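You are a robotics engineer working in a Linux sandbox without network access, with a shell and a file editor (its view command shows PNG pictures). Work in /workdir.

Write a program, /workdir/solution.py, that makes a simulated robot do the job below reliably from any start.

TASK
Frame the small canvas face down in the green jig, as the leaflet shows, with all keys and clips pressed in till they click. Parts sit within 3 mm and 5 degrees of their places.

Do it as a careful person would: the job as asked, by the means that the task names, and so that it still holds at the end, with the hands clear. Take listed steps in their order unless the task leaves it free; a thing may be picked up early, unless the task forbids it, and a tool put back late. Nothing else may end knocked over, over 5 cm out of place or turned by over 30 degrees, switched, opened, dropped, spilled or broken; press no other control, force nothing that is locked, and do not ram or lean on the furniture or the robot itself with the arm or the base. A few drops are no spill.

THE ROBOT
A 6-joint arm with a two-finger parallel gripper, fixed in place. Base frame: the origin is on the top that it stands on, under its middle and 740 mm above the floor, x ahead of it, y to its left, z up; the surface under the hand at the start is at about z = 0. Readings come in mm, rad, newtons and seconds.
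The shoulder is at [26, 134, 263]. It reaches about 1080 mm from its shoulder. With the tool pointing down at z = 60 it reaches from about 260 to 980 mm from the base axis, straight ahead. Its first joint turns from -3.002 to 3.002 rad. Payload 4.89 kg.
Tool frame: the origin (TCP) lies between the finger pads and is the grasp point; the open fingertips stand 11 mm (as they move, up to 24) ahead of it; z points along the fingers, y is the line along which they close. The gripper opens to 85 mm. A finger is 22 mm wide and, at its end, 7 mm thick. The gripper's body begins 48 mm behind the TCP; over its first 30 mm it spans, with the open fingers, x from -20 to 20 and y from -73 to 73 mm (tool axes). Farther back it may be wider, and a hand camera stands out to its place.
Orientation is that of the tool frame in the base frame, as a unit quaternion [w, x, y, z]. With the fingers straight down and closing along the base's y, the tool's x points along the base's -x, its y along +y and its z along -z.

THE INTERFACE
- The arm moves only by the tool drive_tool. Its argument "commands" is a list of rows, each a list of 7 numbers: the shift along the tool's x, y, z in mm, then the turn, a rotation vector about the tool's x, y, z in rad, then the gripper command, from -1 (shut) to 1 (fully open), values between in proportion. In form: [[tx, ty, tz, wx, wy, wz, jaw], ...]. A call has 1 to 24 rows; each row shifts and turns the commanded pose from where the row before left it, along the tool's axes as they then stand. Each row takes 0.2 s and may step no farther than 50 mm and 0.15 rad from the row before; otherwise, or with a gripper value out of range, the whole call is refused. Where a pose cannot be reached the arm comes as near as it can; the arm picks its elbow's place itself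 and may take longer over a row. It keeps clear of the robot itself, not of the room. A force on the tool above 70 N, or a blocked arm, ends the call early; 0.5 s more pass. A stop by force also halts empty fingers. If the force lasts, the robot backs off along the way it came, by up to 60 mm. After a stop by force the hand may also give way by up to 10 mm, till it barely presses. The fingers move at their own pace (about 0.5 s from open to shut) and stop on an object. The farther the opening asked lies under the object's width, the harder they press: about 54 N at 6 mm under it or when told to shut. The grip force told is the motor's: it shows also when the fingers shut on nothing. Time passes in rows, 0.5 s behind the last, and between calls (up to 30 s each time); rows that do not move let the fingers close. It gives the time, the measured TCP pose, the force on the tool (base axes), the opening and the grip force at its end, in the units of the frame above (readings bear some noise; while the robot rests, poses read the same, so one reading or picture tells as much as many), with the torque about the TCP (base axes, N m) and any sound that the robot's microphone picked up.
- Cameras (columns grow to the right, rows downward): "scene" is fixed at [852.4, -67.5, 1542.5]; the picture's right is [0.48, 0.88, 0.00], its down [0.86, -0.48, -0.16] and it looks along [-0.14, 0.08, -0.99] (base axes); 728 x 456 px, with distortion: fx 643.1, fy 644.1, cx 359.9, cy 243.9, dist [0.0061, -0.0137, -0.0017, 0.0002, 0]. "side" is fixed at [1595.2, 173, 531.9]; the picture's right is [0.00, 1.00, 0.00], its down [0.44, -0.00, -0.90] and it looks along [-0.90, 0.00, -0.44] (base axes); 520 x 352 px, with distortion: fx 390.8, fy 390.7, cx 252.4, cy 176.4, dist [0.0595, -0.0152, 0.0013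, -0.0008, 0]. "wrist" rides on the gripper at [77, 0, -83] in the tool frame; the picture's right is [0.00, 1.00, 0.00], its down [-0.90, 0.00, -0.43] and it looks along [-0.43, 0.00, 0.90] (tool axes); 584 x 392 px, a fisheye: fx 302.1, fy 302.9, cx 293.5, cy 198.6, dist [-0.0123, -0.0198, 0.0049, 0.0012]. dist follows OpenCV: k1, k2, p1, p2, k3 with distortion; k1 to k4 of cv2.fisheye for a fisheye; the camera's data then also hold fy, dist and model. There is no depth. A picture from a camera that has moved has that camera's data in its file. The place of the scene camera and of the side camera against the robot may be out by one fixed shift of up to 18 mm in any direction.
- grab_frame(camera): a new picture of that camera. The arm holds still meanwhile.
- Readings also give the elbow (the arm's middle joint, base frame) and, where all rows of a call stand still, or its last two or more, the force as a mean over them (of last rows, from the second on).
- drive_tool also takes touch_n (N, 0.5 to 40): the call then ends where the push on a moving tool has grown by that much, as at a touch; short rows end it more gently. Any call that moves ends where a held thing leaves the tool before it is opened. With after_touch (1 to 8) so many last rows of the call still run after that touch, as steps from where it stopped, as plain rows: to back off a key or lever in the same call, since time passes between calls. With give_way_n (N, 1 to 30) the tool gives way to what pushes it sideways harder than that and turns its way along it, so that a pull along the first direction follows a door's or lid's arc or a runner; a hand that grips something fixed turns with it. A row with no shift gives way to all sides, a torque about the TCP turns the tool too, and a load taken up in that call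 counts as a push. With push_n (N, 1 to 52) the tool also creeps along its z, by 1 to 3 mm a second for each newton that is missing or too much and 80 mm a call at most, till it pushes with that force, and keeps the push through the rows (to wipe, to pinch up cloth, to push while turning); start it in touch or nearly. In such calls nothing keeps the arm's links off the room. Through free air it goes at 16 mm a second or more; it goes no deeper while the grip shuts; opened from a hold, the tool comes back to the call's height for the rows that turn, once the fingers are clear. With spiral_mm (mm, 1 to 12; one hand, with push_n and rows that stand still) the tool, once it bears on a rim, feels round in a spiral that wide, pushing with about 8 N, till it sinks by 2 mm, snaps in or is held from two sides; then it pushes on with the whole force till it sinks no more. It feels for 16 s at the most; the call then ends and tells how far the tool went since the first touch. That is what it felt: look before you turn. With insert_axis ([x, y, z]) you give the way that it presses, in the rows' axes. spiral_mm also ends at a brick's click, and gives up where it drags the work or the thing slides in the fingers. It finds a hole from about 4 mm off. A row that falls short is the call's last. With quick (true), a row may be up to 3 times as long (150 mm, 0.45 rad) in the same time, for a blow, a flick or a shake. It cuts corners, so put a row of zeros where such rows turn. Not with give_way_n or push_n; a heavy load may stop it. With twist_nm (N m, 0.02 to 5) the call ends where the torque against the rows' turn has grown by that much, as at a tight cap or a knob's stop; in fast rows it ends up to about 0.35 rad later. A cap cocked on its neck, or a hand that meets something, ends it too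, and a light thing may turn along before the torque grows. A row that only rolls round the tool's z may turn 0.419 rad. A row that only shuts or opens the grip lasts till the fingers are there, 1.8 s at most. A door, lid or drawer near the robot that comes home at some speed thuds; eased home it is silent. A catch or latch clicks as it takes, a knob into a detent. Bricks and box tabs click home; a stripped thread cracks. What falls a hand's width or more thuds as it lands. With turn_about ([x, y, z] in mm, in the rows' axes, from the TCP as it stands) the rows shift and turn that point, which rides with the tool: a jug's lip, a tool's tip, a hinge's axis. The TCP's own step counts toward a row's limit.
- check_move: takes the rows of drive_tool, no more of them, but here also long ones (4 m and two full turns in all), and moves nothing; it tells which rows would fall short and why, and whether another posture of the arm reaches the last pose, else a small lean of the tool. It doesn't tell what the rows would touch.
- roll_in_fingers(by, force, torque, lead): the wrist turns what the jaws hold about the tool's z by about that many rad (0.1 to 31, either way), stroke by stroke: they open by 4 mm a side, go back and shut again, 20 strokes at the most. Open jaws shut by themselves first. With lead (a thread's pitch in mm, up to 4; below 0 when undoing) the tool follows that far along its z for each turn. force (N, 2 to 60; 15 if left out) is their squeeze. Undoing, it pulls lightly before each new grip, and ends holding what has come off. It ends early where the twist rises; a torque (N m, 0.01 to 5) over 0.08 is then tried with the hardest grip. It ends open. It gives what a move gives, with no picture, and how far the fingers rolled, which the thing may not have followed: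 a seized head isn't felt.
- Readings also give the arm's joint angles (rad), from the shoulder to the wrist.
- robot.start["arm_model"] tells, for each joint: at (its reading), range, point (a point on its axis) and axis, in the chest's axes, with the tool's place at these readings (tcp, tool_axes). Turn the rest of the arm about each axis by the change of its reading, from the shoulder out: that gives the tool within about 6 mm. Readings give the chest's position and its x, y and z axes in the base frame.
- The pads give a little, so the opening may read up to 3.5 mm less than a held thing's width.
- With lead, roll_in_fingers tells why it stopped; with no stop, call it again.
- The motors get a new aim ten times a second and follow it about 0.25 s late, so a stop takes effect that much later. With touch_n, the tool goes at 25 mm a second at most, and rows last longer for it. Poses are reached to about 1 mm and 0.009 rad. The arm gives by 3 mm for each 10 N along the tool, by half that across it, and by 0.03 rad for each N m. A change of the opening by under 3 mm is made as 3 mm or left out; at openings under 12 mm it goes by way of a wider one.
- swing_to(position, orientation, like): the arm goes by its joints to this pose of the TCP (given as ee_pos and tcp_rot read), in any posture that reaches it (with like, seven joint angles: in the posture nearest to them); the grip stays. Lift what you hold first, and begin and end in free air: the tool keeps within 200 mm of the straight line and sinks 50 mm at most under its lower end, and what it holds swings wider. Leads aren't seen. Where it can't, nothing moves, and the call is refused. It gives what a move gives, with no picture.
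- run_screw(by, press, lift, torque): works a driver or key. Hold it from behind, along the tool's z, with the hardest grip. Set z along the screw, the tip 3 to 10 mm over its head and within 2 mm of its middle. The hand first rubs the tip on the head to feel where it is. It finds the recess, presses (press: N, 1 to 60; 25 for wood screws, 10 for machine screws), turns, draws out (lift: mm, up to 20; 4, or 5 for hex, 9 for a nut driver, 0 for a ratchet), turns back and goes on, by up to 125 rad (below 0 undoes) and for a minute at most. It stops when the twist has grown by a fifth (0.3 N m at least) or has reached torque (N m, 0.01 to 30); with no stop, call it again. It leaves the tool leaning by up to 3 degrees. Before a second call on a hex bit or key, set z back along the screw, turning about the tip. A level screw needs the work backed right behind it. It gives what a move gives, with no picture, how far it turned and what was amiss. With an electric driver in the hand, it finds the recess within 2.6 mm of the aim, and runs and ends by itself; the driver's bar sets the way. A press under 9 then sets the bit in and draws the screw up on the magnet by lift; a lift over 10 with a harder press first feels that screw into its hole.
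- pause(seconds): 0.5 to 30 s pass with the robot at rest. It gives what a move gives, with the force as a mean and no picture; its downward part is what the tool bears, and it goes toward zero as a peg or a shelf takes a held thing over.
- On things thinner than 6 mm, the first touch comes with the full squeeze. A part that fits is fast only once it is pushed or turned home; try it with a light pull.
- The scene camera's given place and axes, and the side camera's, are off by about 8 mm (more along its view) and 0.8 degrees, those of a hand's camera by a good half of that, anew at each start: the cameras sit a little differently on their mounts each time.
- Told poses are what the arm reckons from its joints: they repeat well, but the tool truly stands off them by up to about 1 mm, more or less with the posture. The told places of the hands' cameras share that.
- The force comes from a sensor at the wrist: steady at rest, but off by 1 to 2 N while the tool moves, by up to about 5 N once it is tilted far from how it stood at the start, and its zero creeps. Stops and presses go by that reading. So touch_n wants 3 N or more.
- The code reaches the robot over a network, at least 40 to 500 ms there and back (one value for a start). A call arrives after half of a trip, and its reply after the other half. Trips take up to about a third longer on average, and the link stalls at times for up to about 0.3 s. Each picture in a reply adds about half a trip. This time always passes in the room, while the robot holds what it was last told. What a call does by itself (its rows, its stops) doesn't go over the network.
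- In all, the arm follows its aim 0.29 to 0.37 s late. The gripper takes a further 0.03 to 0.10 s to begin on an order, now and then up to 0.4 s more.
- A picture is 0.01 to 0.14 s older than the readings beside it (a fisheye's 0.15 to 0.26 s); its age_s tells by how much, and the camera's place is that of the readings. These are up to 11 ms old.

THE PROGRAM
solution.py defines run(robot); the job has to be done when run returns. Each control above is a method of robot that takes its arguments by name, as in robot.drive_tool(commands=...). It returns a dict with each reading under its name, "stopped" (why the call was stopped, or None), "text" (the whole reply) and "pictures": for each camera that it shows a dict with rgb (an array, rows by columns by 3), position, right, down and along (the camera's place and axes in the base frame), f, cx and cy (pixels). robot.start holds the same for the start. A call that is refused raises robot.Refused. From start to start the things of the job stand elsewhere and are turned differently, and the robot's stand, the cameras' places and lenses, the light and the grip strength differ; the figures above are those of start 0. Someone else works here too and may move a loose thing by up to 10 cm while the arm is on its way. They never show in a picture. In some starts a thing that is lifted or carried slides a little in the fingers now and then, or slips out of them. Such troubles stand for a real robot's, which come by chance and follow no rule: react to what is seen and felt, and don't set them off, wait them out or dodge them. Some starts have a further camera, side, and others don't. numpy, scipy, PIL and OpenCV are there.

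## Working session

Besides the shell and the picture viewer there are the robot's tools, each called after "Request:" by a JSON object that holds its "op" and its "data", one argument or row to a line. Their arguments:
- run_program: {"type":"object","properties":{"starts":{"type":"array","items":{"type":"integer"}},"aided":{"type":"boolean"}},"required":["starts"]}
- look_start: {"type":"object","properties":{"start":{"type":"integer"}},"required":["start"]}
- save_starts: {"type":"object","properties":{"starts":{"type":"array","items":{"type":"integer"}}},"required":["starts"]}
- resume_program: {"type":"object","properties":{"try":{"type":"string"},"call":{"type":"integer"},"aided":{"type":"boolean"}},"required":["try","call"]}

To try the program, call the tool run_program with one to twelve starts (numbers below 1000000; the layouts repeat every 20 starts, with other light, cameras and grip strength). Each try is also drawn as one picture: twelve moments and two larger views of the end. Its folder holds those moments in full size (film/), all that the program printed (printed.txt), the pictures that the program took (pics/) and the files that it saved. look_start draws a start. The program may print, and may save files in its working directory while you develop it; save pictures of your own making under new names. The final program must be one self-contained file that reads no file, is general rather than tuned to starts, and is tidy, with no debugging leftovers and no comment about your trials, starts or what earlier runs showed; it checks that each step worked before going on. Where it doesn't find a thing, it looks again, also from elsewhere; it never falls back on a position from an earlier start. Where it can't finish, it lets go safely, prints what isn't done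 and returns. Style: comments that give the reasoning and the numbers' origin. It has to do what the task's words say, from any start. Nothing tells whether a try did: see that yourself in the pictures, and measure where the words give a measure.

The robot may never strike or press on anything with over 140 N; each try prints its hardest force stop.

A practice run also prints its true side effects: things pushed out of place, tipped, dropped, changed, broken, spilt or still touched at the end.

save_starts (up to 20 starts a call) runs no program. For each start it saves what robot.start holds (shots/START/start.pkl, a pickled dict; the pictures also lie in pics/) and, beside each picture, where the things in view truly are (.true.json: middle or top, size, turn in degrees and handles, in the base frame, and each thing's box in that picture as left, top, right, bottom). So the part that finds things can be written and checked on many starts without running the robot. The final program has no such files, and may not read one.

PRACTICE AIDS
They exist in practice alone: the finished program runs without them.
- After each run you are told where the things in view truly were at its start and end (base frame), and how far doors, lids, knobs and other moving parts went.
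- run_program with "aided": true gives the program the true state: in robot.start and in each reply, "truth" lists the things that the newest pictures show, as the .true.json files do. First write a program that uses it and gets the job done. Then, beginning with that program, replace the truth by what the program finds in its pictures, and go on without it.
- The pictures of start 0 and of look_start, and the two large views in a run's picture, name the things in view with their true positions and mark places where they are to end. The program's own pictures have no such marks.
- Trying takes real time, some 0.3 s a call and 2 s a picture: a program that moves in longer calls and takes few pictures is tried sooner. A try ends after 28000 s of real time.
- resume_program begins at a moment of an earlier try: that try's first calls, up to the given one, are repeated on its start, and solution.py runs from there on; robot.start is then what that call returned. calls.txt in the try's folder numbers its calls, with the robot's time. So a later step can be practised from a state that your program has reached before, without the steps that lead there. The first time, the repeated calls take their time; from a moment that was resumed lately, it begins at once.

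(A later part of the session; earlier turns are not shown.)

```bash
cd /workdir; cat src/p5*.py; cat src/p7*.py
```

```text
# ----------------------------------------------------------------------------------------
# Finding things in pictures
# ----------------------------------------------------------------------------------------

class Kind:
    """A sort of thing: its look (an Outline or a Solid), and boxes (low, high) that fill it."""

    def __init__(self, name, look, *boxes):
        self.name, self.look, self.boxes = name, look, boxes
        self.small = isinstance(look, Solid)
        self.middle = (np.min([low for low, _ in boxes], 0) + np.max([high for _, high in boxes], 0)) / 2


def moulding_kind(name, length):
    half = length / 2
    return Kind(name, MOULDINGS[length], ((-half + 5, -17, 0), (half - 5, 0, MOULDING_HEIGHT)),
                ((-half + 22, 0, 0), (half - 22, 17, MOULDING_HEIGHT)),
                ((-half + 36, 17, 0), (half - 36, 17 + LIP_WIDTH, LIP_HEIGHT)))


LONG, SHORT = moulding_kind("long moulding", FRAME_LENGTH), moulding_kind("short moulding", FRAME_WIDTH)
RACK = Kind("clip holder", HOLDER, ((-105, -25, 0), (105, 25, 16)))
PICTURE = Kind("canvas", CANVAS, ((-120, -90, 0), (120, 90, CANVAS_HEIGHT)))
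KEYS = Kind("key", KEY, ((-10, -7.2, -8), (10, 7.2, 8)))
CLIPS = Kind("clip", CLIP, ((-7, -7, 0), (27, 7, TAB_THICKNESS)), ((-7, -7, 0), (7, 7, KNOB_TOP)),
             ((-3, -3, -PIN_LENGTH), (3, 3, 0)))


class Thing:
    def __init__(self, kind, pose, match, view):
        self.kind, self.pose, self.match, self.view = kind, pose, match, view
        self.placed = False
        self.failures = 0

    @property
    def point(self):
        return apply(self.pose, self.kind.middle)

    def boxes(self, pose=None):
        return [Box(self.pose if pose is None else pose, low, high) for low, high in self.kind.boxes]

    def points(self, pose=None):
        return np.vstack([box.points(8 if self.kind.small else 24) for box in self.boxes(pose)])


def match_shape(chart, cell, face, angles, band):
    """For each cell of a chart: how well a face centred there fits at its best turn (mean
    inside less mean in a band round it), and that turn."""
    half = math.ceil((norm(face[:, :2], axis=1).max() + band) / cell) + 1
    padded = cv2.copyMakeBorder(chart, half, half, half, half, cv2.BORDER_CONSTANT, value=0)
    best, turns = np.full(chart.shape, -np.inf, np.float32), np.zeros(chart.shape)
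    for angle in angles:
        inside = np.zeros((2 * half + 1,) * 2, np.uint8)
        corners = apply(turn(z=angle), face)[:, :2] / cell + half
        cv2.fillPoly(inside, [(corners * 16).round().astype(np.int32)], 1, shift=4)
        gap = cv2.distanceTransform(1 - inside, cv2.DIST_L2, 3) * cell
        around = (gap > 0) & (gap <= band)
        score = cv2.matchTemplate(padded, np.float32(inside / inside.sum() - around / around.sum()), cv2.TM_CCORR)
        turns[score > best] = angle
        best = np.maximum(best, score)
    return best, turns


def peaks(score, window, least, count):
    top = (score >= cv2.dilate(score, np.ones((window, window), np.uint8))) & (score > least)
    return sorted(map(tuple, np.argwhere(top)), key=lambda cell: -score[cell])[:count]


def find_jig(views):
    """The green plate, 360 by 300. The ratio of green to red is used because a colour cast
    only shifts it as a whole. The blocks then give the exact pose."""
    grid = ground_grid(shift(*views[0].pose[:2, 3], PLATE_TOP), (1700, 1700), 8.0)
    total, count = np.zeros(grid.shape[:2], np.float32), 1e-3
    for view in views:
        smooth = np.log(cv2.GaussianBlur(view.rgb, (0, 0), 1.5) + 8)
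        green, shown = view.from_above(smooth[..., 1] - smooth[..., 0], grid)
        total, count = total + green * shown, count + shown
    green = total / count - np.median((total / count)[count > 0.5])
    chart = np.float32(((5 * green).clip(0, 1) - 0.4) * (count > 0.5))
    score, turns = match_shape(chart, 8.0, GREEN_FACE, np.radians(range(0, 180, 2)), 20)
    for cell in peaks(score, 21, 0.4, 3):
        pose, share, _ = fit_outline(JIG, level([*grid[cell][:2], 0], turns[cell]), views,
                                     (10, 10, 0, 0, 0, 0.05), (14, 10, 6, 4, 4), (3, 3, 3, 0.007, 0.007, 0.007))
        if share > 0.45:
            return pose
    return None


def find_leaflet(views, jig, guess=None):
    """The white board, standing beside one of the jig's long sides (or near a guess). Tried
    on a coarse grid of poses, then on finer ones, then fitted by its edges."""
    def ring(out):
        corners = rectangle(-BOARD_WIDTH / 2 - out, BOARD_WIDTH / 2 + out, -out, BOARD_LENGTH + out, 0)
        return np.vstack([np.linspace(a, b, 8, endpoint=False) for a, b in zip(corners, np.roll(corners, -1, 0))])

    charts = []
    for view in views:
        white = cv2.morphologyEx(view.rgb.min(2), cv2.MORPH_CLOSE, np.ones((7, 7)))  # wipes the print
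        charts.append((cv2.GaussianBlur(white, (0, 0), 1.5) / 40 - 3).clip(-0.5, 0.5) * view.usable)

    def best(poses, margin):
        points = apply(BOARD, np.vstack([ring(-margin), ring(-70), ring(margin)]))
        points = points @ poses[:, :3, :3].transpose(0, 2, 1) + poses[:, None, :3, 3]
        score = 0
        for view, chart in zip(views, charts):
            pixels = view.project(points).astype(np.float32)
            score = score + cv2.remap(chart, pixels, None, cv2.INTER_LINEAR) @ np.repeat([1, 0.5, -1], 32)
        return poses[score.argmax()]

    def around(pose, across, along, step, angle, count):
        spots = lattice(np.arange(-across, across + 1, step), np.arange(-along, along + 1, step), [0])
        return np.array([pose @ turn(z=k * angle) for k in range(-count, count + 1)])[:, None] + \
            np.array([shift(*pose[:3, :3] @ spot) - np.eye(4) for spot in spots])

    guesses = [jig @ turn(z=k * math.pi) @ shift(y=270) for k in (0, 1)] if guess is None else [guess]
    pose = best(np.concatenate([around(g, 240, 140, 20, rad(5), 6).reshape(-1, 4, 4) for g in guesses]), 22)
    pose = best(around(pose, 28, 28, 4, rad(1), 7).reshape(-1, 4, 4), 7)
    board, share, _ = fit_outline(LEAFLET, pose @ BOARD, views, (5, 5, 5, 0.004, 0.02, 0.02), (6, 4, 3, 3))
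    foot = board @ inv(BOARD)
    return level([*foot[:2, 3], 0], yaw_of(foot)), share


def shows_holes(view, outline, pose):
    """Whether a hole is dark where there should be one. It tells a long moulding from a short
    one when an end is hidden."""
    darkness = []
    for hole in outline.holes:
        pixels = view.project(apply(pose, hole.mean(0) + np.array([(0, 0, 0), (8, 0, 0), (-8, 0, 0)])))
        if view.shows(pixels).all():
            inside, *beside = map_coordinates(view.rgb[..., 0], pixels.T[::-1], order=1)
            darkness.append(inside / (min(beside) + 1))
    return not outline.holes or min(darkness, default=1) < 0.75


def find_large(view, bench, kinds, taken):
    """Mouldings, holder and canvas, by the shapes of their top faces. `taken` are the boxes of
    what is known to stand there for good; they count neither for nor against a shape."""
    centre = (apply(inv(bench), view.pose[:3, 3] + view.pose[2, 3] * view.pose[:3, 2]) * [1, 1, 0])
    grid = ground_grid(bench @ shift(*centre) @ shift(z=22), (840, 840), 3.0)
    rgb, shown = view.from_above(cv2.GaussianBlur(view.rgb, (0, 0), 0.8), grid)
    on_bench = np.all(np.abs(apply(inv(bench), grid)[..., :2] - BENCH_MIDDLE) < BENCH_HALF, -1)
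    known = np.zeros(view.usable.shape, np.uint8)
    for box in taken:
        cv2.fillConvexPoly(known, cv2.convexHull(view.project(box.points(40)).round().astype(np.int32)), 1)
    shown &= on_bench & (view.from_above(known, grid)[0] == 0)
    # Wood is 2 to 3 times as bright as the bench, with at least 1.35 times as much red as blue.
    red, _, blue = np.moveaxis(rgb + 1, -1, 0)
    charts = {WOOD: (red / BENCH_GREY - 1.3).clip(0, 1) * (6 * (red / blue - 1.15)).clip(0, 1),
              WHITE: (1.5 * (blue / BENCH_GREY - 1.2)).clip(0, 1)}
    found = []
    for kind in kinds:
        chart = np.float32((charts[kind.look.mix] - 0.4) * shown)
        if chart.max() < 0.2:
            continue
        angles = np.radians(range(0, 360 if kind in (LONG, SHORT) else 180, 3))
        score, turns = match_shape(chart, 3.0, kind.look.faces[0], angles, 12)
        for cell in peaks(score, 9, 0.35, 6):
            pose = level([*grid[cell][:2], 0], turns[cell] + yaw_of(bench))
            for guess in [pose, pose @ turn(z=math.pi)][:1 + (kind in (LONG, SHORT))]:
                fitted, share, _ = fit_outline(kind.look, guess, [view], (6, 5, 0, 0, 0, 0.04), (9, 5, 3, 2))
                tilted, more, _ = fit_outline(kind.look, fitted, [view], (4, 4, 10, 0.1, 0.1, 0.03), (9, 6, 4, 2, 2))
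                if more > share + 0.12:  # it lies on something
                    fitted, share = tilted, more - 0.05
                in_view = view.shows(view.project(apply(fitted, kind.look.points))).mean() > 0.6
                if share > 0.68 and in_view and shows_holes(view, kind.look, fitted):
                    found.append(Thing(kind, fitted, share, view))
    kept = []
    for thing in sorted(found, key=lambda t: -t.match):
        # Only a moulding that lies across another can share its ground.
        if not any(box.gap(np.r_[thing.point[:2], other.point[2]]) < 5
                   and (abs(thing.pose[:3, 0] @ other.pose[:3, 0]) > 0.97 or other.kind is PICTURE)
                   for other in kept for box in other.boxes()):
            kept.append(thing)
    return kept


def find_small(view, bench, kind, ground_at, ruled_out):
    """Keys or clips: spots of their colour, each then compared with drawings of the part."""
    reach = 0.9 * view.pose[2, 3] + 40
    grid = ground_grid(shift(*view.pose[:2, 3] + 0.5 * view.pose[2, 3] * view.pose[:2, 2], 12), (2 * reach,) * 2, 1.5)
    chart, shown = view.from_above(view.channel(kind.look.mix), grid)
    inner = cv2.erode(shown.astype(np.uint8), np.ones((15, 15))) > 0
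    inner &= np.all(np.abs(apply(inv(bench), grid)[..., :2] - BENCH_MIDDLE) < BENCH_HALF, -1)
    # An opening takes away what is long or wide, such as edges and mouldings' lips.
    smooth = cv2.GaussianBlur(chart, (0, 0), 2.0)
    bars = [cv2.line(np.zeros((31, 31), np.uint8), (round(15 - 15 * math.cos(a)), round(15 - 15 * math.sin(a))),
                     (round(15 + 15 * math.cos(a)), round(15 + 15 * math.sin(a))), 1) for a in np.radians(range(0, 180, 10))]
    spots = smooth - np.max([cv2.morphologyEx(smooth, cv2.MORPH_OPEN, bar) for bar in bars], 0)
    found = []
    for cell in peaks(np.float32(spots * inner), 13, 22, 14):
        ray, point = grid[cell] - view.pose[:3, 3], grid[cell]
        for _ in range(2):
            ground = ground_at(point)
            point = grid[cell] + ray * (ground + 11 - grid[cell][2]) / ray[2]
        if ruled_out(point) or any(norm(thing.point - point) < 16 for thing in found):
            continue
        match, pose = search_solid(kind.look, np.r_[point[:2], ground], view, kind.look.attitudes)[0]
        # Splashes of paint have the size of these parts, but are duller or of another hue.
        red, green, blue = Patch(view, kind.look, apply(pose, kind.middle), 22).colour(pose) + 1
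        if kind is KEYS:
            match -= max(0, 140 - green) / 150 + 2 * max(0, abs(red / blue - 1.07) - 0.09)
        else:
            match -= max(0, 110 - green) / 150 + max(0, 0.48 - (green - blue) / max(red - blue, 1))
        if match > 0.66:
            found.append(Thing(kind, pose, match, view))
    return found


def tab_heading(view, hole):
    """Which way the tab of a clip standing in a hole points, and how clearly. Polished brass
    can be as pale as the wood, so this goes by the tab's three edges, not its colour."""
    image = cv2.GaussianBlur(view.rgb, (0, 0), 0.7)
    edges = [((x, 7 * side, 0), (0, 0.7, 0)) for x in range(9, 27) for side in (-1, 1)]
    edges += [((27, y, 0), (0.7, 0, 0)) for y in range(-6, 7)]
    points, across = (np.array(column, float) for column in zip(*edges))
    yaws, scores = np.radians(np.arange(0, 360, 0.5)), []
    for yaw in yaws:
        pose = level(hole + (TAB_THICKNESS + 0.6) * UP, yaw)
        pixels = view.project(apply(pose, np.stack([points - across, points + across]))).astype(np.float32)
        one, other = cv2.remap(image, pixels, None, cv2.INTER_LINEAR)
        scores.append(np.sqrt(norm(one - other, axis=1)).mean())
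    scores = np.convolve(np.tile(scores, 3), np.hanning(9), "same")[len(yaws):-len(yaws)]
    return yaws[scores.argmax()], scores.max() / np.median(scores)


# ----------------------------------------------------------------------------------------
# Ways to take hold of the parts
# ----------------------------------------------------------------------------------------

# A pair of faces for the jaws, in the part's axes: the line along which they close, groups
# of points that the pads should cover, the part's width there, the opening to come in with,
# planes (normal, offset) that the fingers must stay beyond, and how good a hold it is.
Faces = namedtuple("Faces", "axis contacts width opening planes worth")
Grasp = namedtuple("Grasp", "tool opening width worth")  # the tool's pose is in the part's axes
LEANS = np.radians([0, -15, 15, -30, 30, -45, 45, -58, 58])


def spread(middle, half, count=5):
    return middle + np.linspace(-half, half, count)


def bar_faces(axis, middle, width, openings, floors, top, worth):
    """Both sides of a bar round a point; the fingertips stay above a floor."""
    contacts = middle + lattice(spread(0, 9), spread((top + floors[0]) / 2, (top - floors[0]) / 2 - 1)) @ [np.cross(axis, Z), Z]
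    return [Faces(axis, [contacts], width, opening, [(Z, floor)], worth - 0.02 * (openings[0] - opening))
            for opening in openings for floor in floors]


# Mouldings are taken above the lip and near the middle, so that they hang level. Where they
# lie close together only the 7 mm thin ends of the fingers go between them.
MOULDING_FACES = [faces for x in (0, -25, 25, -55, 55) for faces in
                  bar_faces(Y, x * X, MOULDING_WIDTH, (46, 40), (10, 17.5), MOULDING_HEIGHT, 1 - abs(x) / 130)]
# The canvas lies face down, so the fingertips stay 6 mm above its cloth.
CROSSBAR_FACES = [faces for y in (0, -28, 28) for faces in
                  bar_faces(X, y * Y, CROSSBAR_WIDTH, (36,), (6,), CANVAS_HEIGHT, 1 - abs(y) / 100)]
STRETCHER_FACES = [faces for axis, x, y in [(X, -106, 0), (X, 106, 0)] + [(Y, *p) for p in lattice([-34, 34], [-76, 76])]
                   for faces in bar_faces(axis, x * X + y * Y, STRETCHER_WIDTH, (42,), (5.5,), CANVAS_HEIGHT, 0.8)]
KEY_FACES = [Faces(X, [lattice([0], spread(0, 6), spread(0, 7, 8))], 20, 32, [], 1.6),
             Faces(Y, [lattice([x], [0], spread(0, 7, 8)) for x in (-9, 9)], 14.4, 27, [], 1.3),
             Faces(Z, [lattice(spread(0, 8), spread(0, 4), [0])], KEY_HEIGHT, 28, [], 1.0)]
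ABOVE_TAB = (Z, TAB_THICKNESS + 1.2)
KNOB_FACES = [Faces(X, [lattice([0], spread(0, 3), spread(7.2, 4.2))], KNOB_WIDTH, 26, [ABOVE_TAB], 1.3),
              Faces(Y, [lattice(spread(0, 3), [0], spread(7.2, 4.2))], KNOB_WIDTH, 26, [], 1.2)]
TAB_FACES = [Faces(Z, [lattice(spread(19, 7), spread(0, 5), [0.8])], TAB_THICKNESS, 16, [(X, 9.0)], 1.0)]

# Any hold will do to set a part aside. To put it in, the fingers must also clear the frame.
ANY_FACES = {LONG: MOULDING_FACES, SHORT: MOULDING_FACES, PICTURE: CROSSBAR_FACES + STRETCHER_FACES,
             KEYS: KEY_FACES, CLIPS: KNOB_FACES + TAB_FACES}
FITTING_FACES = {LONG: (MOULDING_FACES, []), SHORT: (MOULDING_FACES, []), PICTURE: (CROSSBAR_FACES, []),
                 KEYS: (KEY_FACES[:2], [(Z, 0.5)]), CLIPS: (KNOB_FACES, [ABOVE_TAB])}


def ground_plane(kind, up, clearance):
    """The plane just above what a small part rests on, when `up` (its axes) is upward."""
    return up, (kind.look.corners @ up).min() + clearance


def pinches(faces, up, planes):
    """For each lean about the closing line: the fingers set so that the pads cover the most,
    and set a little to either side of that, in case something is in the way."""
    if abs(up @ faces.axis) > 0.62:
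        return
    down = faces.axis * (up @ faces.axis) - up
    contacts = np.array(faces.contacts)
    middle = contacts.mean((0, 1))
    tips = lattice(np.arange(-14, 14.1, 1.0), np.arange(-8, 14, 0.25))
    fingers = finger_points(faces.opening) - finger_reach(faces.opening) * Z
    for lean in LEANS:
        z = apply(turn(*lean * faces.axis), down / norm(down))
        axes = np.array([np.cross(faces.axis, z), faces.axis, z])
        points = middle + tips @ axes[::2]
        free = np.ones(len(tips), bool)
        for normal, offset in faces.planes + planes:
            free &= points @ normal + (fingers @ axes @ normal).min() >= offset
        across, ahead = np.moveaxis((contacts - middle) @ axes[::2].T - tips[free, None, None], -1, 0)
        cover = (np.minimum(11 - np.abs(across), -ahead) / 2).clip(0, 1).mean(-1).min(-1)
        hold = cover - 0.005 * np.abs(tips[free, 0]) + 0.003 * tips[free, 1]
        if hold.max(initial=0) < 0.2:
            continue
        aside = tips[free, 0] - tips[free, 0][hold.argmax()]
        for band in [aside == 0] + [aside > 4, aside < -4] * (faces.width <= 20):
            k = np.where(band, hold, 0).argmax()
            for side in (1, -1) if band[k] and hold[k] >= 0.2 else ():
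                tool = shift(*points[free][k] - finger_reach(faces.width) * z)
                tool[:3, :3] = axes.T * [side, side, 1]
                yield Grasp(tool, faces.opening, faces.width, faces.worth * hold[k] - 0.2 * abs(lean))


def grasps_of(part, faces, planes):
    up = part.pose[2, :3]
    # A small part that leans on something is also tried with the fingertips above that.
    clearances = [0.9, 6.0] if np.abs(up).max() < 0.98 else [0.9]
    grounds = [[ground_plane(part.kind, up, c)] for c in clearances] if part.kind.small else [[]]
    return [grasp for pair in faces for ground in grounds for grasp in pinches(pair, up, planes + ground)]
```

```bash
cd /workdir; cat src/p6*.py
```

```text
# ----------------------------------------------------------------------------------------
# The workplace: what stands where, looking about and getting about
# ----------------------------------------------------------------------------------------

SIGHT = np.array([-math.sin(rad(18)), 0, math.cos(rad(18))])  # middle of the view past the fingers
COUNT = {LONG: 2, SHORT: 2, RACK: 1, PICTURE: 1, KEYS: 4, CLIPS: 4}
BASE_PLATE = Box(np.eye(4), (-152, -152, 80), (152, 152, 102))  # it overhangs the bench


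def leaflet_boxes(pose, doubt):
    """Board, foot and the struts behind the board, grown by the doubt in their place."""
    half = BOARD_WIDTH / 2
    return [Box(pose @ BOARD, (-half, 0, -3), (half, BOARD_LENGTH, 0), doubt),
            Box(pose, (-half - doubt, -doubt, 0), (half + doubt, FOOT_DEPTH + doubt, 3)),
            Box(pose, (-half + 60, 100, 0), (half - 60, 165, 170))]


def smallest_gap(boxes, centres, radii):
    """For each pose's balls, the smallest gap to the boxes; beyond 50 mm is of no interest."""
    gap = np.full(len(centres), 50.0)
    low, high = (centres - radii[:, None]).min(0), (centres + radii[:, None]).max(0)
    for box in boxes:
        near = np.all((low < box.pose[:3, 3] + box.extent + 12) & (high > box.pose[:3, 3] - box.extent - 12), 1)
        if near.any():
            gap = np.minimum(gap, (box.gap(centres[:, near]) - radii[near]).min(1))
    return gap


class Workplace:
    def __init__(self, robot):
        self.robot, self.arm = robot, Arm(robot)
        self.mount, self.gain = np.eye(4), 1.0
        self.jig = self.leaflet = None
        self.doubt = 15.0  # in the leaflet's place, till the camera is calibrated
        self.things = []
        self.held = self.grasp = None  # the part in the hand, and the tool's pose in its axes

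    # ---- room to move

    def fixtures(self):
        """The jig, the robot's base plate and the chest behind the bench (160 high)."""
        blocks = [Box(self.jig, *np.sort([low * corner, high * corner], 0)) for corner in lattice([-1, 1], [-1, 1], [1])
                  for low, high in ((np.array([105, 125, 0]), np.array([174, 144, BLOCK_TOP])),
                                    (np.array([155, 75, 0]), np.array([174, 144, BLOCK_TOP])))]
        return blocks + [Box(self.jig, (-180, -150, 0), (180, 150, PLATE_TOP)), BASE_PLATE,
                         Box(self.jig, (-410, 472, 0), (410, 1100, 165))]

    def boxes(self, *skip, leaflet=True):
        boxes = self.fixtures() + (leaflet_boxes(self.leaflet, self.doubt) if leaflet else [])
        return boxes + [box for thing in self.things if thing not in (*skip, self.held) for box in thing.boxes()]

    def swing_range(self, boxes):
        """How far the first joint can turn either way before the shoulder, which sticks out
        at the height of the leaflet's top, would meet something."""
        now = posture(self.arm.aim[None])[0][0, 0]
        swings = now + 0.01 * np.arange(-300, 301)
        shoulder = SHOULDER + SHOULDER_OFFSET * np.c_[-np.sin(swings), np.cos(swings), 0 * swings]
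        gap = np.min([box.gap(shoulder) for box in boxes if box.pose[2, 3] + box.extent[2] > 160], 0)
        blocked = swings[gap < min(SHOULDER_RADIUS + LINK_MARGIN, gap[300] - 0.5)]
        return blocked[blocked < now].max(initial=-3), blocked[blocked > now].min(initial=3)

    def room(self, poses, opening, boxes, spare=0.0, load=np.zeros((0, 3))):
        """The smallest gap between the robot and anything else at each pose; -99 out of range.
        The hand, and the points of a load (tool frame), are taken `spare` mm larger."""
        poses = np.asarray(poses)
        joints, centres, radii = posture(poses)
        least, most = self.swing_range(boxes)
        valid = in_range(joints) & (joints[:, 0] > least) & (joints[:, 0] < most)
        gap = np.full(len(poses), -99.0)
        if valid.any():
            hand = np.vstack([hand_balls(opening), at_height(load, 0)])
            points = hand[:, :3] @ poses[valid, :3, :3].transpose(0, 2, 1) + poses[valid, None, :3, 3]
            centres, radii = np.concatenate([centres[valid], points], 1), np.r_[radii + LINK_MARGIN, hand[:, 3] + spare]
            height = (centres[..., 2] - radii).min(1)
            gap[valid] = np.minimum(smallest_gap(boxes, centres, radii), np.where(height < 0, height, np.inf))
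        return gap

    def ground_at(self, point):
        """Height of what a small part would lie on there."""
        boxes = self.fixtures()[:-2] + [box for thing in self.things if not thing.kind.small and thing is not self.held
                                        for box in thing.boxes()]
        heights = np.arange(0.0, 60.0, 0.5)
        column = np.c_[np.tile(point[:2], (len(heights), 1)), heights]
        return heights[np.min([box.gap(column) for box in boxes], 0) <= 0.01].max(initial=0.0)

    def routes(self, start, goal, hanging):
        """Lists of stops between two poses, the low and direct ones first: a part that slips
        should not fall far. `hanging` are the points of hand and load, in the tool frame."""
        def lifted(pose, height):
            return raised(pose, max(0.0, height - apply(pose, hanging)[:, 2].min()))

        def bearing(point):
            return math.atan2(*(point - SHOULDER)[1::-1])

        low = 32.0 if self.held else 56.0  # over mouldings on the bench; over clips on the frame
        middle = tool_poses(posture(np.array([start, goal]))[0].mean(0)[None])[0]
        detours = [apply(self.jig, spot) for spot in ((0, 0, 0), (260, 40, 0), (0, -130, 0), (-230, -110, 0), (380, 200, 0))]
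        for heights, vias in (((low, 45, 56, 90), [None]), ((45, 70), detours), ((170, 310), [None] + detours)):
            for height in sorted({max(h, low) for h in heights}):
                for first in sorted({low, height}, reverse=True):
                    up, top = lifted(start, first), lifted(goal, height)
                    for via in vias:
                        if via is None:
                            yield [up, top]
                            continue
                        for like in (middle, start, goal):
                            attitude = turn(z=bearing(via) - bearing(like[:3, 3])) @ like
                            yield [up, lifted(moved(attitude, via + UP * min(up[2, 3], top[2, 3])), height), top]

    def travel(self, goal):
        """Goes to a pose in free air by a way on which nothing is touched."""
        arm = self.arm
        arm.rezero()
        opening, boxes = max(arm.width, 0.0), self.boxes()
        load = self.held.points(inv(self.grasp)) if self.held else np.zeros((0, 3))
        hanging = np.vstack([finger_points(opening), load])
        step, angle = (30.0, 0.1) if self.held else (45.0, 0.13)
        # Where the ends themselves are tight, the way from and to them may be as tight.
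        at_start, at_goal = np.minimum(self.room([arm.aim, goal], opening, boxes, 0, load), 0) - 0.5
        for stops in self.routes(arm.aim, goal, hanging):
            if not np.isfinite(posture(np.array(stops))[0]).all():
                continue
            # The arm lags 0.3 s and cuts corners, so it halts for a row at each.
            across = [pose for a, b in zip(stops, stops[1:]) for pose in (*glide(a, b, hanging, step, angle), b)]
            rise, sink = [*line(arm.aim, stops[0], 20.0), stops[0]], line(stops[-1], goal, 15.0)
            leeway = min(0.0, self.room(stops[:1], opening, boxes)[0] - 0.5)
            if (self.room(across, opening, boxes, 5, load).min() < leeway
                    or self.room(rise, opening, boxes, 0, load).min() < at_start
                    or self.room(sink, opening, boxes, 0, load).min() < at_goal):
                continue
            path = rise * int(distance(arm.aim, stops[0]) > 0.5) + across
            path += [stops[-1], *sink] * int(distance(stops[-1], goal) > 0.5)
            if arm.can_follow(path):
                arm.follow(path)
                return
        raise Failed("no clear way")

    # ---- looking

    def snap(self):
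        """A picture from the hand. It is up to 0.26 s old, so the arm rests first."""
        self.arm.rest(1)
        view = View(self.robot.grab_frame(camera="wrist")["pictures"]["wrist"], self.mount, self.gain)
        view.hide_hand(self.arm.pose, self.arm.width)
        return view

    def look(self, point, span, yaw=None, slant=0.0, toward=np.zeros(3)):
        """Looks at a point from `span` mm, as nearly from above (or at that slant, toward that
        side) as the room allows, else from farther off. A yaw says which way is up in the picture."""
        poses, costs = [], []
        for heading, lean in lattice(np.radians(range(0, 360, 15)), np.radians([-68, -55, -42, -30, -18, -5, 8, 22])):
            pose = hand_pose((0, 0, 0), heading, lean)
            wanted = norm(turn_between(self.arm.aim, pose)) * 0.1 if yaw is None else 1 - math.cos(heading - yaw)
            for far in (1.0, 1.35, 1.8):
                poses.append(moved(pose, point - pose[:3, :3] @ (HAND_CAMERA + far * span * SIGHT)))
                costs.append(abs(abs(lean + rad(18)) - slant) + wanted - toward @ pose[:3, :3] @ SIGHT + 1.2 * (far - 1))
        costs = np.where(self.room(poses, self.arm.opening, self.boxes(), 6) > 0, costs, np.inf)
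        for k in np.argsort(costs)[:4]:
            if np.isfinite(costs[k]):
                try:
                    self.travel(poses[k])
                    return self.snap()
                except Failed:
                    if self.arm.stopped:
                        raise
        raise Failed("no place to look from")

    def loose(self, kind):
        return [thing for thing in self.things if thing.kind is kind and not thing.placed and thing is not self.held]

    def update(self, view, kinds=COUNT, focus=None):
        """Brings the list of loose things up to date with what a picture shows well."""
        def well_seen(thing):
            points = np.vstack([thing.points(), thing.point + lattice([-20, 20], [-20, 20], [0])])
            return (view.shows(view.project(points)).mean() > 0.95 and not hidden(thing.point)
                    and norm((thing.point - view.pose[:3, 3])[:2]) < 0.6 * view.pose[2, 3])

        def hidden(point):
            ray = np.linspace(point, view.pose[:3, 3], 60)
            return min(box.gap(ray).min() for box in leaflet_boxes(self.leaflet, 4) + [BASE_PLATE]) < 4

        def ruled_out(point):
            return hidden(point) or any(norm(t.point - point) < 20 for t in self.things if t.placed and t.kind.small)

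        def merge(found, sorts):
            for old in [thing for kind in sorts for thing in self.loose(kind)]:
                same = [new for new in found if new.kind is old.kind and norm(new.point - old.point) < 16]
                if same:
                    found.remove(same[0])
                    if well_seen(same[0]) or old is focus or same[0].match > old.match:
                        old.pose, old.match, old.view = same[0].pose, same[0].match, view
                elif well_seen(old):
                    self.things.remove(old)
            self.things += found
            for kind in sorts:  # with all of a kind accounted for, poor matches are something else
                if sum(t.kind is kind and (t.placed or t.match > 0.88) for t in self.things) >= COUNT[kind]:
                    self.things = [t for t in self.things if t not in self.loose(kind) or t.match > 0.88]

        large = [kind for kind in kinds if not kind.small]
        if large:
            taken = self.fixtures()[:8] + leaflet_boxes(self.leaflet, 0)[:2]
            taken += [box for thing in self.things if thing.placed for box in thing.boxes()]
            merge(find_large(view, self.jig, large, taken), large)
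        for kind in kinds:
            if kind.small:
                merge(find_small(view, self.jig, kind, self.ground_at, ruled_out), [kind])

    def survey(self, spots, span=340, slant=0.0):
        self.arm.grip(85)
        for x, y in spots:
            try:
                self.update(self.look(apply(self.jig, (x, y, 0)), span, slant=slant))
            except Failed as trouble:
                print("could not look at a part of the bench:", trouble)
                self.back_off()

    def back_off(self):
        """After a stop: straight up a little, so that the next way starts in free air."""
        if self.arm.stopped:
            self.arm.nudge(25 * UP, 10)

    # ---- first bearings

    def look_round(self, swing):
        """Three pictures all round from 420 mm up, well above the leaflet. Only the hand rolls:
        a swing of the arm could push the leaflet over with the shoulder."""
        arm = self.arm

        def lookout(angle, roll):
            return shift(*SHOULDER[:2]) @ turn(z=angle) @ hand_pose((520, SIDE_OFFSET, 420), roll)

        now = posture(arm.pose[None])[0][0]
        arm.move(raised(arm.aim, max(0.0, 340 - arm.aim[2, 3])))
        arm.move(lookout(now[0], -now[5]))
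        rolls = np.array([-2.1, 0, 2.1]) * (1 if now[5] > 0 else -1)
        count = 1 + math.ceil(max(abs(swing - now[0]) / 0.08, abs(rolls[0] + now[5]) / 0.1))
        arm.follow([lookout(*x) for x in np.linspace((now[0], -now[5]), (swing, rolls[0]), count)])
        views = []
        for roll in rolls:
            arm.move(lookout(swing, roll))
            views.append(self.snap())
        return views

    def get_bearings(self):
        """Finds the jig and the leaflet, and scales brightness by the bench's grey."""
        self.arm.grip(85)
        swing = posture(self.arm.pose[None])[0][0, 0]
        for _ in range(4):
            views = self.look_round(swing)
            self.jig = find_jig(views)
            if self.jig is not None:
                # From a little left of the jig the leaflet's face is seen, not its back.
                beside = math.atan2(*(self.jig[:3, 3] - SHOULDER)[1::-1]) + 0.15
                if swing <= beside + 0.1:
                    break
                swing = beside
            else:
                swing += math.copysign(0.4, 0.5 - swing)  # on toward the middle of the bench
        if self.jig is None:
            raise Failed("the jig was not found")
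        around = ground_grid(self.jig, (700, 430), 6.0)
        greys = [grey[shown] for grey, shown in (view.from_above(view.channel((0, 1, 0)), around) for view in views)]
        self.gain = BENCH_GREY / np.percentile(np.concatenate(greys), 20)
        for view in views:
            view.rgb *= self.gain
        self.leaflet, _ = find_leaflet(views, self.jig)
        if apply(inv(self.jig), self.leaflet[:3, 3])[1] < 0:
            self.jig = self.jig @ turn(z=math.pi)
        return views

    def calibrate(self, views):
        """The hand camera sits about 5 mm and half a degree off its told place. The jig's
        blocks, seen from all round, near and far, show by how much. Looks that are barred by
        the doubt in the leaflet's place are made up for once that is known better."""
        plan = [((0, 0), 300, 0, 0), ((140, 110), 150, 0.8, 0.4), ((0, 0), 270, 1.6, 0.3), ((140, -110), 150, -0.6, 0.0),
                ((0, 0), 270, -1.6, 0.3), ((140, -110), 150, -2.6, 0.4), ((0, 0), 300, -3.1, 0)]
        high, views = views, list(views)
        for _ in range(2):
            barred = []
            for (x, y), span, yaw, slant in plan:
                try:
                    views.append(self.look(apply(self.jig, (x, y, BLOCK_TOP)), span, yaw_of(self.jig) + yaw, slant))
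                except Failed:
                    self.back_off()
                    barred.append(((x, y), span, yaw, slant))
            self.jig, share, change = fit_outline(JIG, self.jig, views, (8, 8, 0.7, 0, 0, 0.03),
                                                  (10, 8, 5, 3, 2, 1.5, 1.5), (5, 5, 5, 0.01, 0.01, 0.01))
            self.mount = self.mount @ change
            self.jig[2, 3] = 0.0
            for view in views:
                view.pose = view.told @ self.mount
            self.leaflet, _ = find_leaflet(high, self.jig, self.leaflet)
            self.doubt, plan = 4.0, barred
        if share < 0.6:
            raise Failed("the camera could not be calibrated on the jig")
        return views
```

```bash
cd /workdir; cat src/p8*.py
```

```text
# ----------------------------------------------------------------------------------------
# Handling: taking, carrying and setting down parts, and making room for that
# ----------------------------------------------------------------------------------------

Plan = namedtuple("Plan", "part grasp goal worth")
# Places to look from, in the jig's axes; from 340 mm up each shows about 450 mm square.
RIGHT_SIDE = [(60, 190), (330, 330), (470, 130), (330, -60)]
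LEFT_SIDE = [(-280, 20), (-460, -10), (-250, 260)]


class Handler(Workplace):
    def __init__(self, robot):
        super().__init__(robot)
        self.leaflet_home = None
        self.source = None  # how the held part lay before it was taken
        self.release = 85.0  # the opening that frees it
        self.trim = np.eye(4)  # what the commands must differ by to put it where it is meant

    # ---- planning

    def grasp_room(self, part, grasps, boxes):
        tools = part.pose @ np.array([grasp.tool for grasp in grasps])
        openings, gap = np.array([grasp.opening for grasp in grasps]), np.zeros(len(grasps))
        for opening in set(openings):
            these = tools[openings == opening]
            gap[openings == opening] = np.minimum(self.room(these, opening, boxes),
                                                  self.room(raised(these, 45), opening, boxes, 4))
        return gap

    def reachable(self, part, grasps, boxes):
        """The holds with room for the arm where the part lies, best first; room adds to their worth."""
        gaps = self.grasp_room(part, grasps, boxes) if grasps else []
        grasps = [g._replace(worth=g.worth + 0.06 * min(gap, 5)) for g, gap in zip(grasps, gaps) if gap > 0.3]
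        return sorted(grasps, key=lambda grasp: -grasp.worth)

    def plan(self, part, grasps, goals, boxes):
        """The best of the reachable holds that also has room at one of the goals, which are
        listed in order of liking. None if there is none."""
        best = None
        for grasp in grasps[:60] if len(goals) else ():
            if best and best.worth > grasp.worth - 0.03:
                break
            tools = np.asarray(goals) @ grasp.tool
            room = np.minimum(self.room(tools, grasp.opening, boxes), self.room(raised(tools, 40), grasp.opening, boxes, 4))
            if room.max() > 0.3:
                roll = np.abs(posture(tools)[0][:, 5] - posture((part.pose @ grasp.tool)[None])[0][0, 5])
                liking = 0.02 * (np.minimum(room, 8) - 8 - roll) - 0.15 * np.linspace(0, 1, len(tools))
                k = np.where(room > 0.3, liking, -np.inf).argmax()
                if not best or grasp.worth + liking[k] > best.worth:
                    best = Plan(part, grasp, goals[k], grasp.worth + liking[k])
        return best

    def free_spots(self, part, attitude, near, boxes, avoid=()):
        """Poses on the bare bench, nearest first, where the part can be taken from any side."""
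        points = apply(self.jig, at_height(lattice(np.arange(-540, 541, 30), np.arange(-170, 421, 30)), 0))
        taken = boxes + list(avoid)
        reach = norm((points - SHOULDER)[:, :2], axis=1)
        clear = np.min([box.gap(points + 8 * UP) for box in taken], 0)
        points = sorted(points[(reach > 370) & (reach < 840) & (clear > 42)], key=lambda point: norm(point - near))
        poses = []
        for point in points:
            bearing = math.atan2(*(point - SHOULDER)[1::-1])
            if self.room([hand_pose(point + 30 * UP, bearing + yaw) for yaw in (-1.6, 0, 1.6)], 32, boxes).min() < 0:
                continue
            for yaw in np.radians([0, 30, -30, 60, -60, 90, -90, 135, -135, 180]):
                if part.kind.small:
                    poses.append(part.kind.look.resting(turn(z=yaw) @ attitude, point))
                    continue
                pose = level(point, yaw_of(attitude) + yaw)
                spots = part.points(pose)
                if (np.all(np.abs(apply(inv(self.jig), spots)[:, :2] - BENCH_MIDDLE) < BENCH_HALF - 20)
                        and all(box.gap(spots).min() > 20 for box in taken)):
                    poses.append(pose)
            if len(poses) >= 40:
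                break
        return poses

    def plan_aside(self, part, boxes, near, avoid=()):
        """A plan to lay a part on a free spot near a point. A key is stood upright on the way,
        and a clip that leans is laid on its side, where the hold allows it."""
        up, best = part.pose[2, :3], None
        ways = {KEYS: [Z, -Z, Y, -Y], CLIPS: [Y, -Y]}.get(part.kind, [Z])
        for k, new_up in enumerate(ways):
            if new_up @ up < -0.5 or best and k > 1:
                continue
            planes = [ground_plane(part.kind, new_up, 0.9)] if part.kind.small else []
            grasps = self.reachable(part, grasps_of(part, ANY_FACES[part.kind], planes), boxes)
            plan = grasps and self.plan(part, grasps, self.free_spots(part, righted(part.pose, new_up), near, boxes, avoid), boxes)
            if plan and (not best or plan.worth > best.worth):
                best = plan
        return best

    # ---- finding a part again

    def inspect(self, part):
        """A fresh look from close by, for someone may have moved the part or its neighbours."""
        if not part.kind.small:
            self.arm.grip(85)
        view = self.look(part.point, 175 if part.kind.small else 320)
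        self.update(view, [KEYS, CLIPS] if part.kind.small else COUNT, part)
        if part.view is not view:
            self.forget(part)
            self.search_near(part.point)
            raise Failed(f"a {part.kind.name} was not where it had been")

    def forget(self, part):
        if part in self.things:
            self.things.remove(part)

    def search_near(self, point):
        self.arm.grip(85)
        self.update(self.look(point * [1, 1, 0], 340))

    def search(self, kind):
        """Looks over the bench till a part of this kind turns up; then again from other sides."""
        sides = LEFT_SIDE + RIGHT_SIDE if kind in (LONG, SHORT) else RIGHT_SIDE + LEFT_SIDE
        everywhere = [tuple(spot) for spot in lattice([0, 220, -220, 440, -440], [0, 190, -140, 360])]
        for spots, span, slant in ((sides + [(0, 0)], 340, 0.0), (everywhere, 260, 0.4)):
            for spot in spots:
                if any(part.match > 0.8 and not part.failures for part in self.loose(kind)):
                    return
                self.survey([spot], span, slant)
        if not self.loose(kind):
            raise Failed(f"no {kind.name} is to be found")

    # ---- taking and setting down

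    def take(self, part, grasp):
        """Looks once more from just above the part, then closes the jaws on it."""
        self.arm.grip(grasp.opening)
        hover = self.hover_height(part, grasp)
        self.travel(raised(part.pose @ grasp.tool, hover))
        view = self.snap()
        if part.kind.small:
            pose, match = fit_solid(part.kind.look, part.pose, [view], (1.5, 1.5, 0, 0, 0, 0.1), 3)
            pose = fit_solid(part.kind.look, pose, [part.view, view], (1.5, 1.5, 0, 0, 0, 0.1))[0]
        else:
            pose, match, _ = fit_outline(part.kind.look, part.pose, [view], (1.5, 1.5, 0, 0, 0, 0.01), (3, 2, 1.5))
        if match < 0.4 or distance(pose, part.pose) > 5:
            part.failures += 0.3
            raise Failed(f"a {part.kind.name} was not where it had been")
        part.pose = pose
        self.close_on(part, grasp)

    def hover_height(self, part, grasp):
        """How far over its hold the hand has the fingertips 12 mm above the part."""
        return part.points()[:, 2].max() + 12 - apply(part.pose @ grasp.tool, finger_points(grasp.opening))[:, 2].min()

    def close_on(self, part, grasp):
        arm, tool, hover = self.arm, part.pose @ grasp.tool, self.hover_height(part, grasp)
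        arm.settle(raised(tool, hover), 0.5)
        above = arm.aim
        try:
            if arm.nudge((2.5 - hover) * UP, 3.0, touch_n=4) and arm.pose[2, 3] > tool[2, 3] + 3.5:
                raise Failed(f"the fingers met something beside a {part.kind.name}")
            arm.settle(tool, 0.4, 2.0)
            arm.grip(0)
            # The pads give, so the opening may read up to 3.5 mm short.
            if not max(grasp.width - 3.5, 0.4) < arm.width < grasp.width + 1.5:
                raise Failed(f"the jaws did not close on a {part.kind.name} as they should")
        except Failed:
            part.failures += 1
            arm.grip(grasp.opening)
            arm.move(above, 10)
            raise
        # Closing has centred the part and squared it to the pads; the rest is as measured.
        off = inv(tool) @ arm.pose
        self.grasp = grasp.tool @ shift(off[0, 3], 0, off[2, 3]) @ turn(y=turn_between(np.eye(4), off)[1])
        self.held, self.source, self.release = part, part.pose, grasp.opening

    @property
    def held_pose(self):
        return self.arm.pose @ inv(self.grasp)

    def check_hold(self, view):
        """A part may have slid or turned in the plane of the pads since it was taken."""
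        look, pose, closing = self.held.kind.look, self.held_pose, np.abs(self.grasp[:3, 1])
        leeway = np.r_[np.interp(closing, [0, 1], [2.5, 0.2]), np.interp(closing, [0, 1], [0.003, 0.06])]
        if self.held.kind.small:
            pose, match = fit_solid(look, pose, [view], leeway, axes=pose)
        else:
            pose, match, _ = fit_outline(look, pose, [view], leeway, (6, 4, 2, 1.5))
        if match > 0.6:
            self.grasp = inv(pose) @ self.arm.pose

    def bring(self, pose):
        """Carries the held part to about a pose in free air, and looks how it sits in the hand."""
        self.travel(pose @ self.grasp)
        view = self.snap()
        self.check_hold(view)
        return view

    def poise(self, pose):
        """Puts the held part exactly at a pose nearby."""
        self.arm.settle(pose @ self.grasp)
        self.trim = self.arm.aim @ inv(pose @ self.grasp)

    def guide(self, pose, step, **guard):
        """Moves the poised part on, `step` mm a row."""
        return self.arm.move(self.trim @ pose @ self.grasp, step, step / 100, **guard)

    def let_go(self):
        part, arm = self.held, self.arm
        part.pose = self.held_pose
        arm.grip(self.release)
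        self.held = None
        arm.nudge(22 * UP, 8)

    def set_down(self, goal):
        self.bring(raised(goal, 14))
        self.poise(raised(goal, 14))
        self.guide(raised(goal, -1), 2.5, touch_n=4)
        self.let_go()

    def set_aside(self, part, avoid=()):
        self.inspect(part)
        plan = self.plan_aside(part, self.boxes(part), part.point, avoid)
        if not plan:
            part.failures += 1
            raise Failed(f"a {part.kind.name} is in the way and out of reach")
        self.take(part, plan.grasp)
        self.set_down(plan.goal)

    def in_the_way(self, boxes):
        return [thing for thing in self.things if not thing.placed and thing.kind is not RACK
                and min(box.gap(thing.points()).min() for box in boxes) < 0]

    def recover(self, trouble):
        """After a failed step: the hand free, empty and in the air, and a lost part looked for."""
        arm, part = self.arm, self.held
        if not part:
            return self.back_off()
        part.pose = self.held_pose
        arm.nudge((15 + GIVE * max(arm.force[2], 0)) * UP, 5)
        if arm.width < 0.8 or "left the tool" in trouble:
            self.held = None
            self.forget(part)
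            self.search_near(part.point)
        else:
            part.failures += 0.5
            self.put_back()

    def put_back(self):
        """Lays the held part on a free spot, the same side up as before, or where it was."""
        part = self.held
        goals = self.free_spots(part, righted(part.pose, self.source[2, :3]), part.point, self.boxes()) + [self.source]
        room = self.room(np.array(goals) @ self.grasp, self.release, self.boxes(), -1)
        for goal in [goal for goal, gap in zip(goals, room) if gap > 0][:3] + [self.source]:
            try:
                return self.set_down(goal)
            except Failed:
                if self.arm.stopped:
                    raise
        raise Failed(f"there is no way to set the {part.kind.name} down")

    # ---- the leaflet

    def locate_leaflet(self):
        """Looks at the leaflet from in front."""
        self.arm.grip(85)
        for x, span in ((60, 330), (150, 300), (0, 380)):
            try:
                view = self.look(apply(self.leaflet @ BOARD, (x, 130, 0)), span, slant=0.7, toward=self.leaflet[:3, 1])
            except Failed:
                self.back_off()
                continue
            pose, share = find_leaflet([view], self.jig, self.leaflet)
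            if share > 0.7:
                self.leaflet = pose
                return

    def leaflet_places(self):
        """Other places for the leaflet: square behind the jig, or turned as it is now."""
        now = inv(self.jig) @ self.leaflet
        places = [level((x, y, 0), yaw) for x, y, yaw in
                  lattice(np.arange(-80, 201, 15), np.arange(170, 276, 15), np.radians([-6, 0, 6]))]
        places += [shift(x, y) @ now for x, y in lattice(np.arange(-90, 151, 15), np.arange(-60, 61, 15))]
        return self.jig @ np.array(places)

    def leaflet_ways(self, places):
        """Ways to the places, straight or round one corner: [(cost, stops)], shortest first."""
        now, ways = inv(self.jig) @ self.leaflet, []
        for place in inv(self.jig) @ places:
            cost = distance(now, place) + 150 * norm(turn_between(now, place))
            ways.append((cost, [place]))
            for corner in ((now[0, 3], place[1, 3], 0), (place[0, 3], now[1, 3], 0)):
                if min(norm(corner - now[:3, 3]), norm(corner - place[:3, 3])) > 20:
                    ways.append((cost + 30, [moved(place, corner), place]))
        return [(cost, [self.jig @ stop for stop in stops]) for cost, stops in sorted(ways, key=lambda way: way[0])]

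    def leaflet_path(self, stops, step):
        return [pose for a, b in zip([self.leaflet] + stops, stops) for pose in line(a, b, step, step / 500)]

    def swept(self, stops):
        return [Box(pose, (-BOARD_WIDTH / 2, 0, 0), (BOARD_WIDTH / 2, FOOT_DEPTH, 30))
                for pose in [self.leaflet] + self.leaflet_path(stops, 20)]

    def run_into(self, swept):
        """The loose parts that the leaflet would come too near to; it may move off from one."""
        gaps = [(thing, [box.gap(thing.points()).min() for box in swept])
                for thing in self.things if not thing.placed and norm(thing.point - swept[0].pose[:3, 3]) < 600]
        return [thing for thing, gap in gaps if min(gap) < min(6, gap[0] - 1)]

    def leaflet_grasp(self, stops):
        """A hold on the board's top edge that the arm can keep all the way, or None."""
        path = [self.leaflet] + self.leaflet_path(stops, 40)
        others = self.boxes(leaflet=False)
        tools = np.array([BOARD @ shift(x, BOARD_LENGTH - 24 + finger_reach(3), -1.5) @ turn(x=math.pi / 2) @ turn(z=flip)
                          for x in (80, 30, 130, -20, 180) for flip in (0, math.pi)])
        room = np.min([self.room(pose @ tools @ shift(z=-back), 40, others + leaflet_boxes(pose, 0))
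                       for pose in path for back in (0, 50)], 0)
        return tools[(np.minimum(room, 10) - 0.3 * np.arange(len(tools))).argmax()] if room.max() > 1 else None

    def shift_leaflet(self, places, helps, part=None):
        """Slides the leaflet to the nearest of the places that `helps`, judged by the boxes of
        all things with the leaflet there. The `part` that it is done for is not among these."""
        self.locate_leaflet()
        fixed = self.fixtures() + [box for thing in self.things if thing.kind is RACK for box in thing.boxes()]
        body = np.vstack([box.points(30) for box in leaflet_boxes(np.eye(4), 0)])

        def clearance(poses):
            points = np.vstack([apply(pose, body) for pose in poses])
            return np.array([box.gap(points).min() for box in fixed])

        least = np.minimum(np.minimum(clearance([self.leaflet]), clearance([self.leaflet_home])) - 1, 4)
        verdicts, best = {}, None
        for cost, stops in self.leaflet_ways(places):
            if best and cost > best[0]:
                break
            if not verdicts.get(stops[-1].tobytes(), True) or any(clearance(self.leaflet_path(stops, 30)) < least):
                continue
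            moving = self.run_into(self.swept(stops))
            cost += sum(70 if thing.kind.small else 200 for thing in moving)
            if best and cost > best[0]:
                continue
            place = stops[-1].tobytes()
            if place not in verdicts:
                verdicts[place] = helps(self.boxes(part, *moving, leaflet=False) + leaflet_boxes(stops[-1], 8))
            if verdicts[place] and self.leaflet_grasp(stops) is not None:
                best = cost, stops
        if not best:
            raise Failed("there is no better place for the leaflet")
        self.slide_leaflet(best[1])

    def slide_leaflet(self, stops):
        """The leaflet stays on the bench all the way, so it cannot be dropped."""
        arm = self.arm
        swept = self.swept(stops)
        for thing in self.run_into(swept):  # a part too close to it to be taken is pushed along
            if thing.failures < 2 and self.plan_aside(thing, self.boxes(thing), thing.point, swept):
                self.set_aside(thing, swept)
        tool = self.leaflet_grasp(stops)
        if tool is None:
            raise Failed("the leaflet is out of reach")
        arm.grip(40)
        self.travel(self.leaflet @ tool @ shift(z=-50))
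        try:
            if arm.move(self.leaflet @ tool, 4, touch_n=4):
                raise Failed("the fingers met the leaflet")
            arm.grip(0)
            if not 1 < arm.width < 6:
                raise Failed("the jaws did not close on the leaflet")
            tool = inv(self.leaflet) @ arm.aim
            try:
                if arm.follow(np.array(self.leaflet_path(stops, 5)) @ tool, touch_n=12):
                    raise Failed("the leaflet met something")
            finally:
                foot = arm.pose @ inv(tool)
                self.leaflet = level(foot[:3, 3] * [1, 1, 0], yaw_of(foot))
        finally:
            arm.grip(40)
            arm.move(arm.aim @ shift(z=-50), 10)
        self.locate_leaflet()
```

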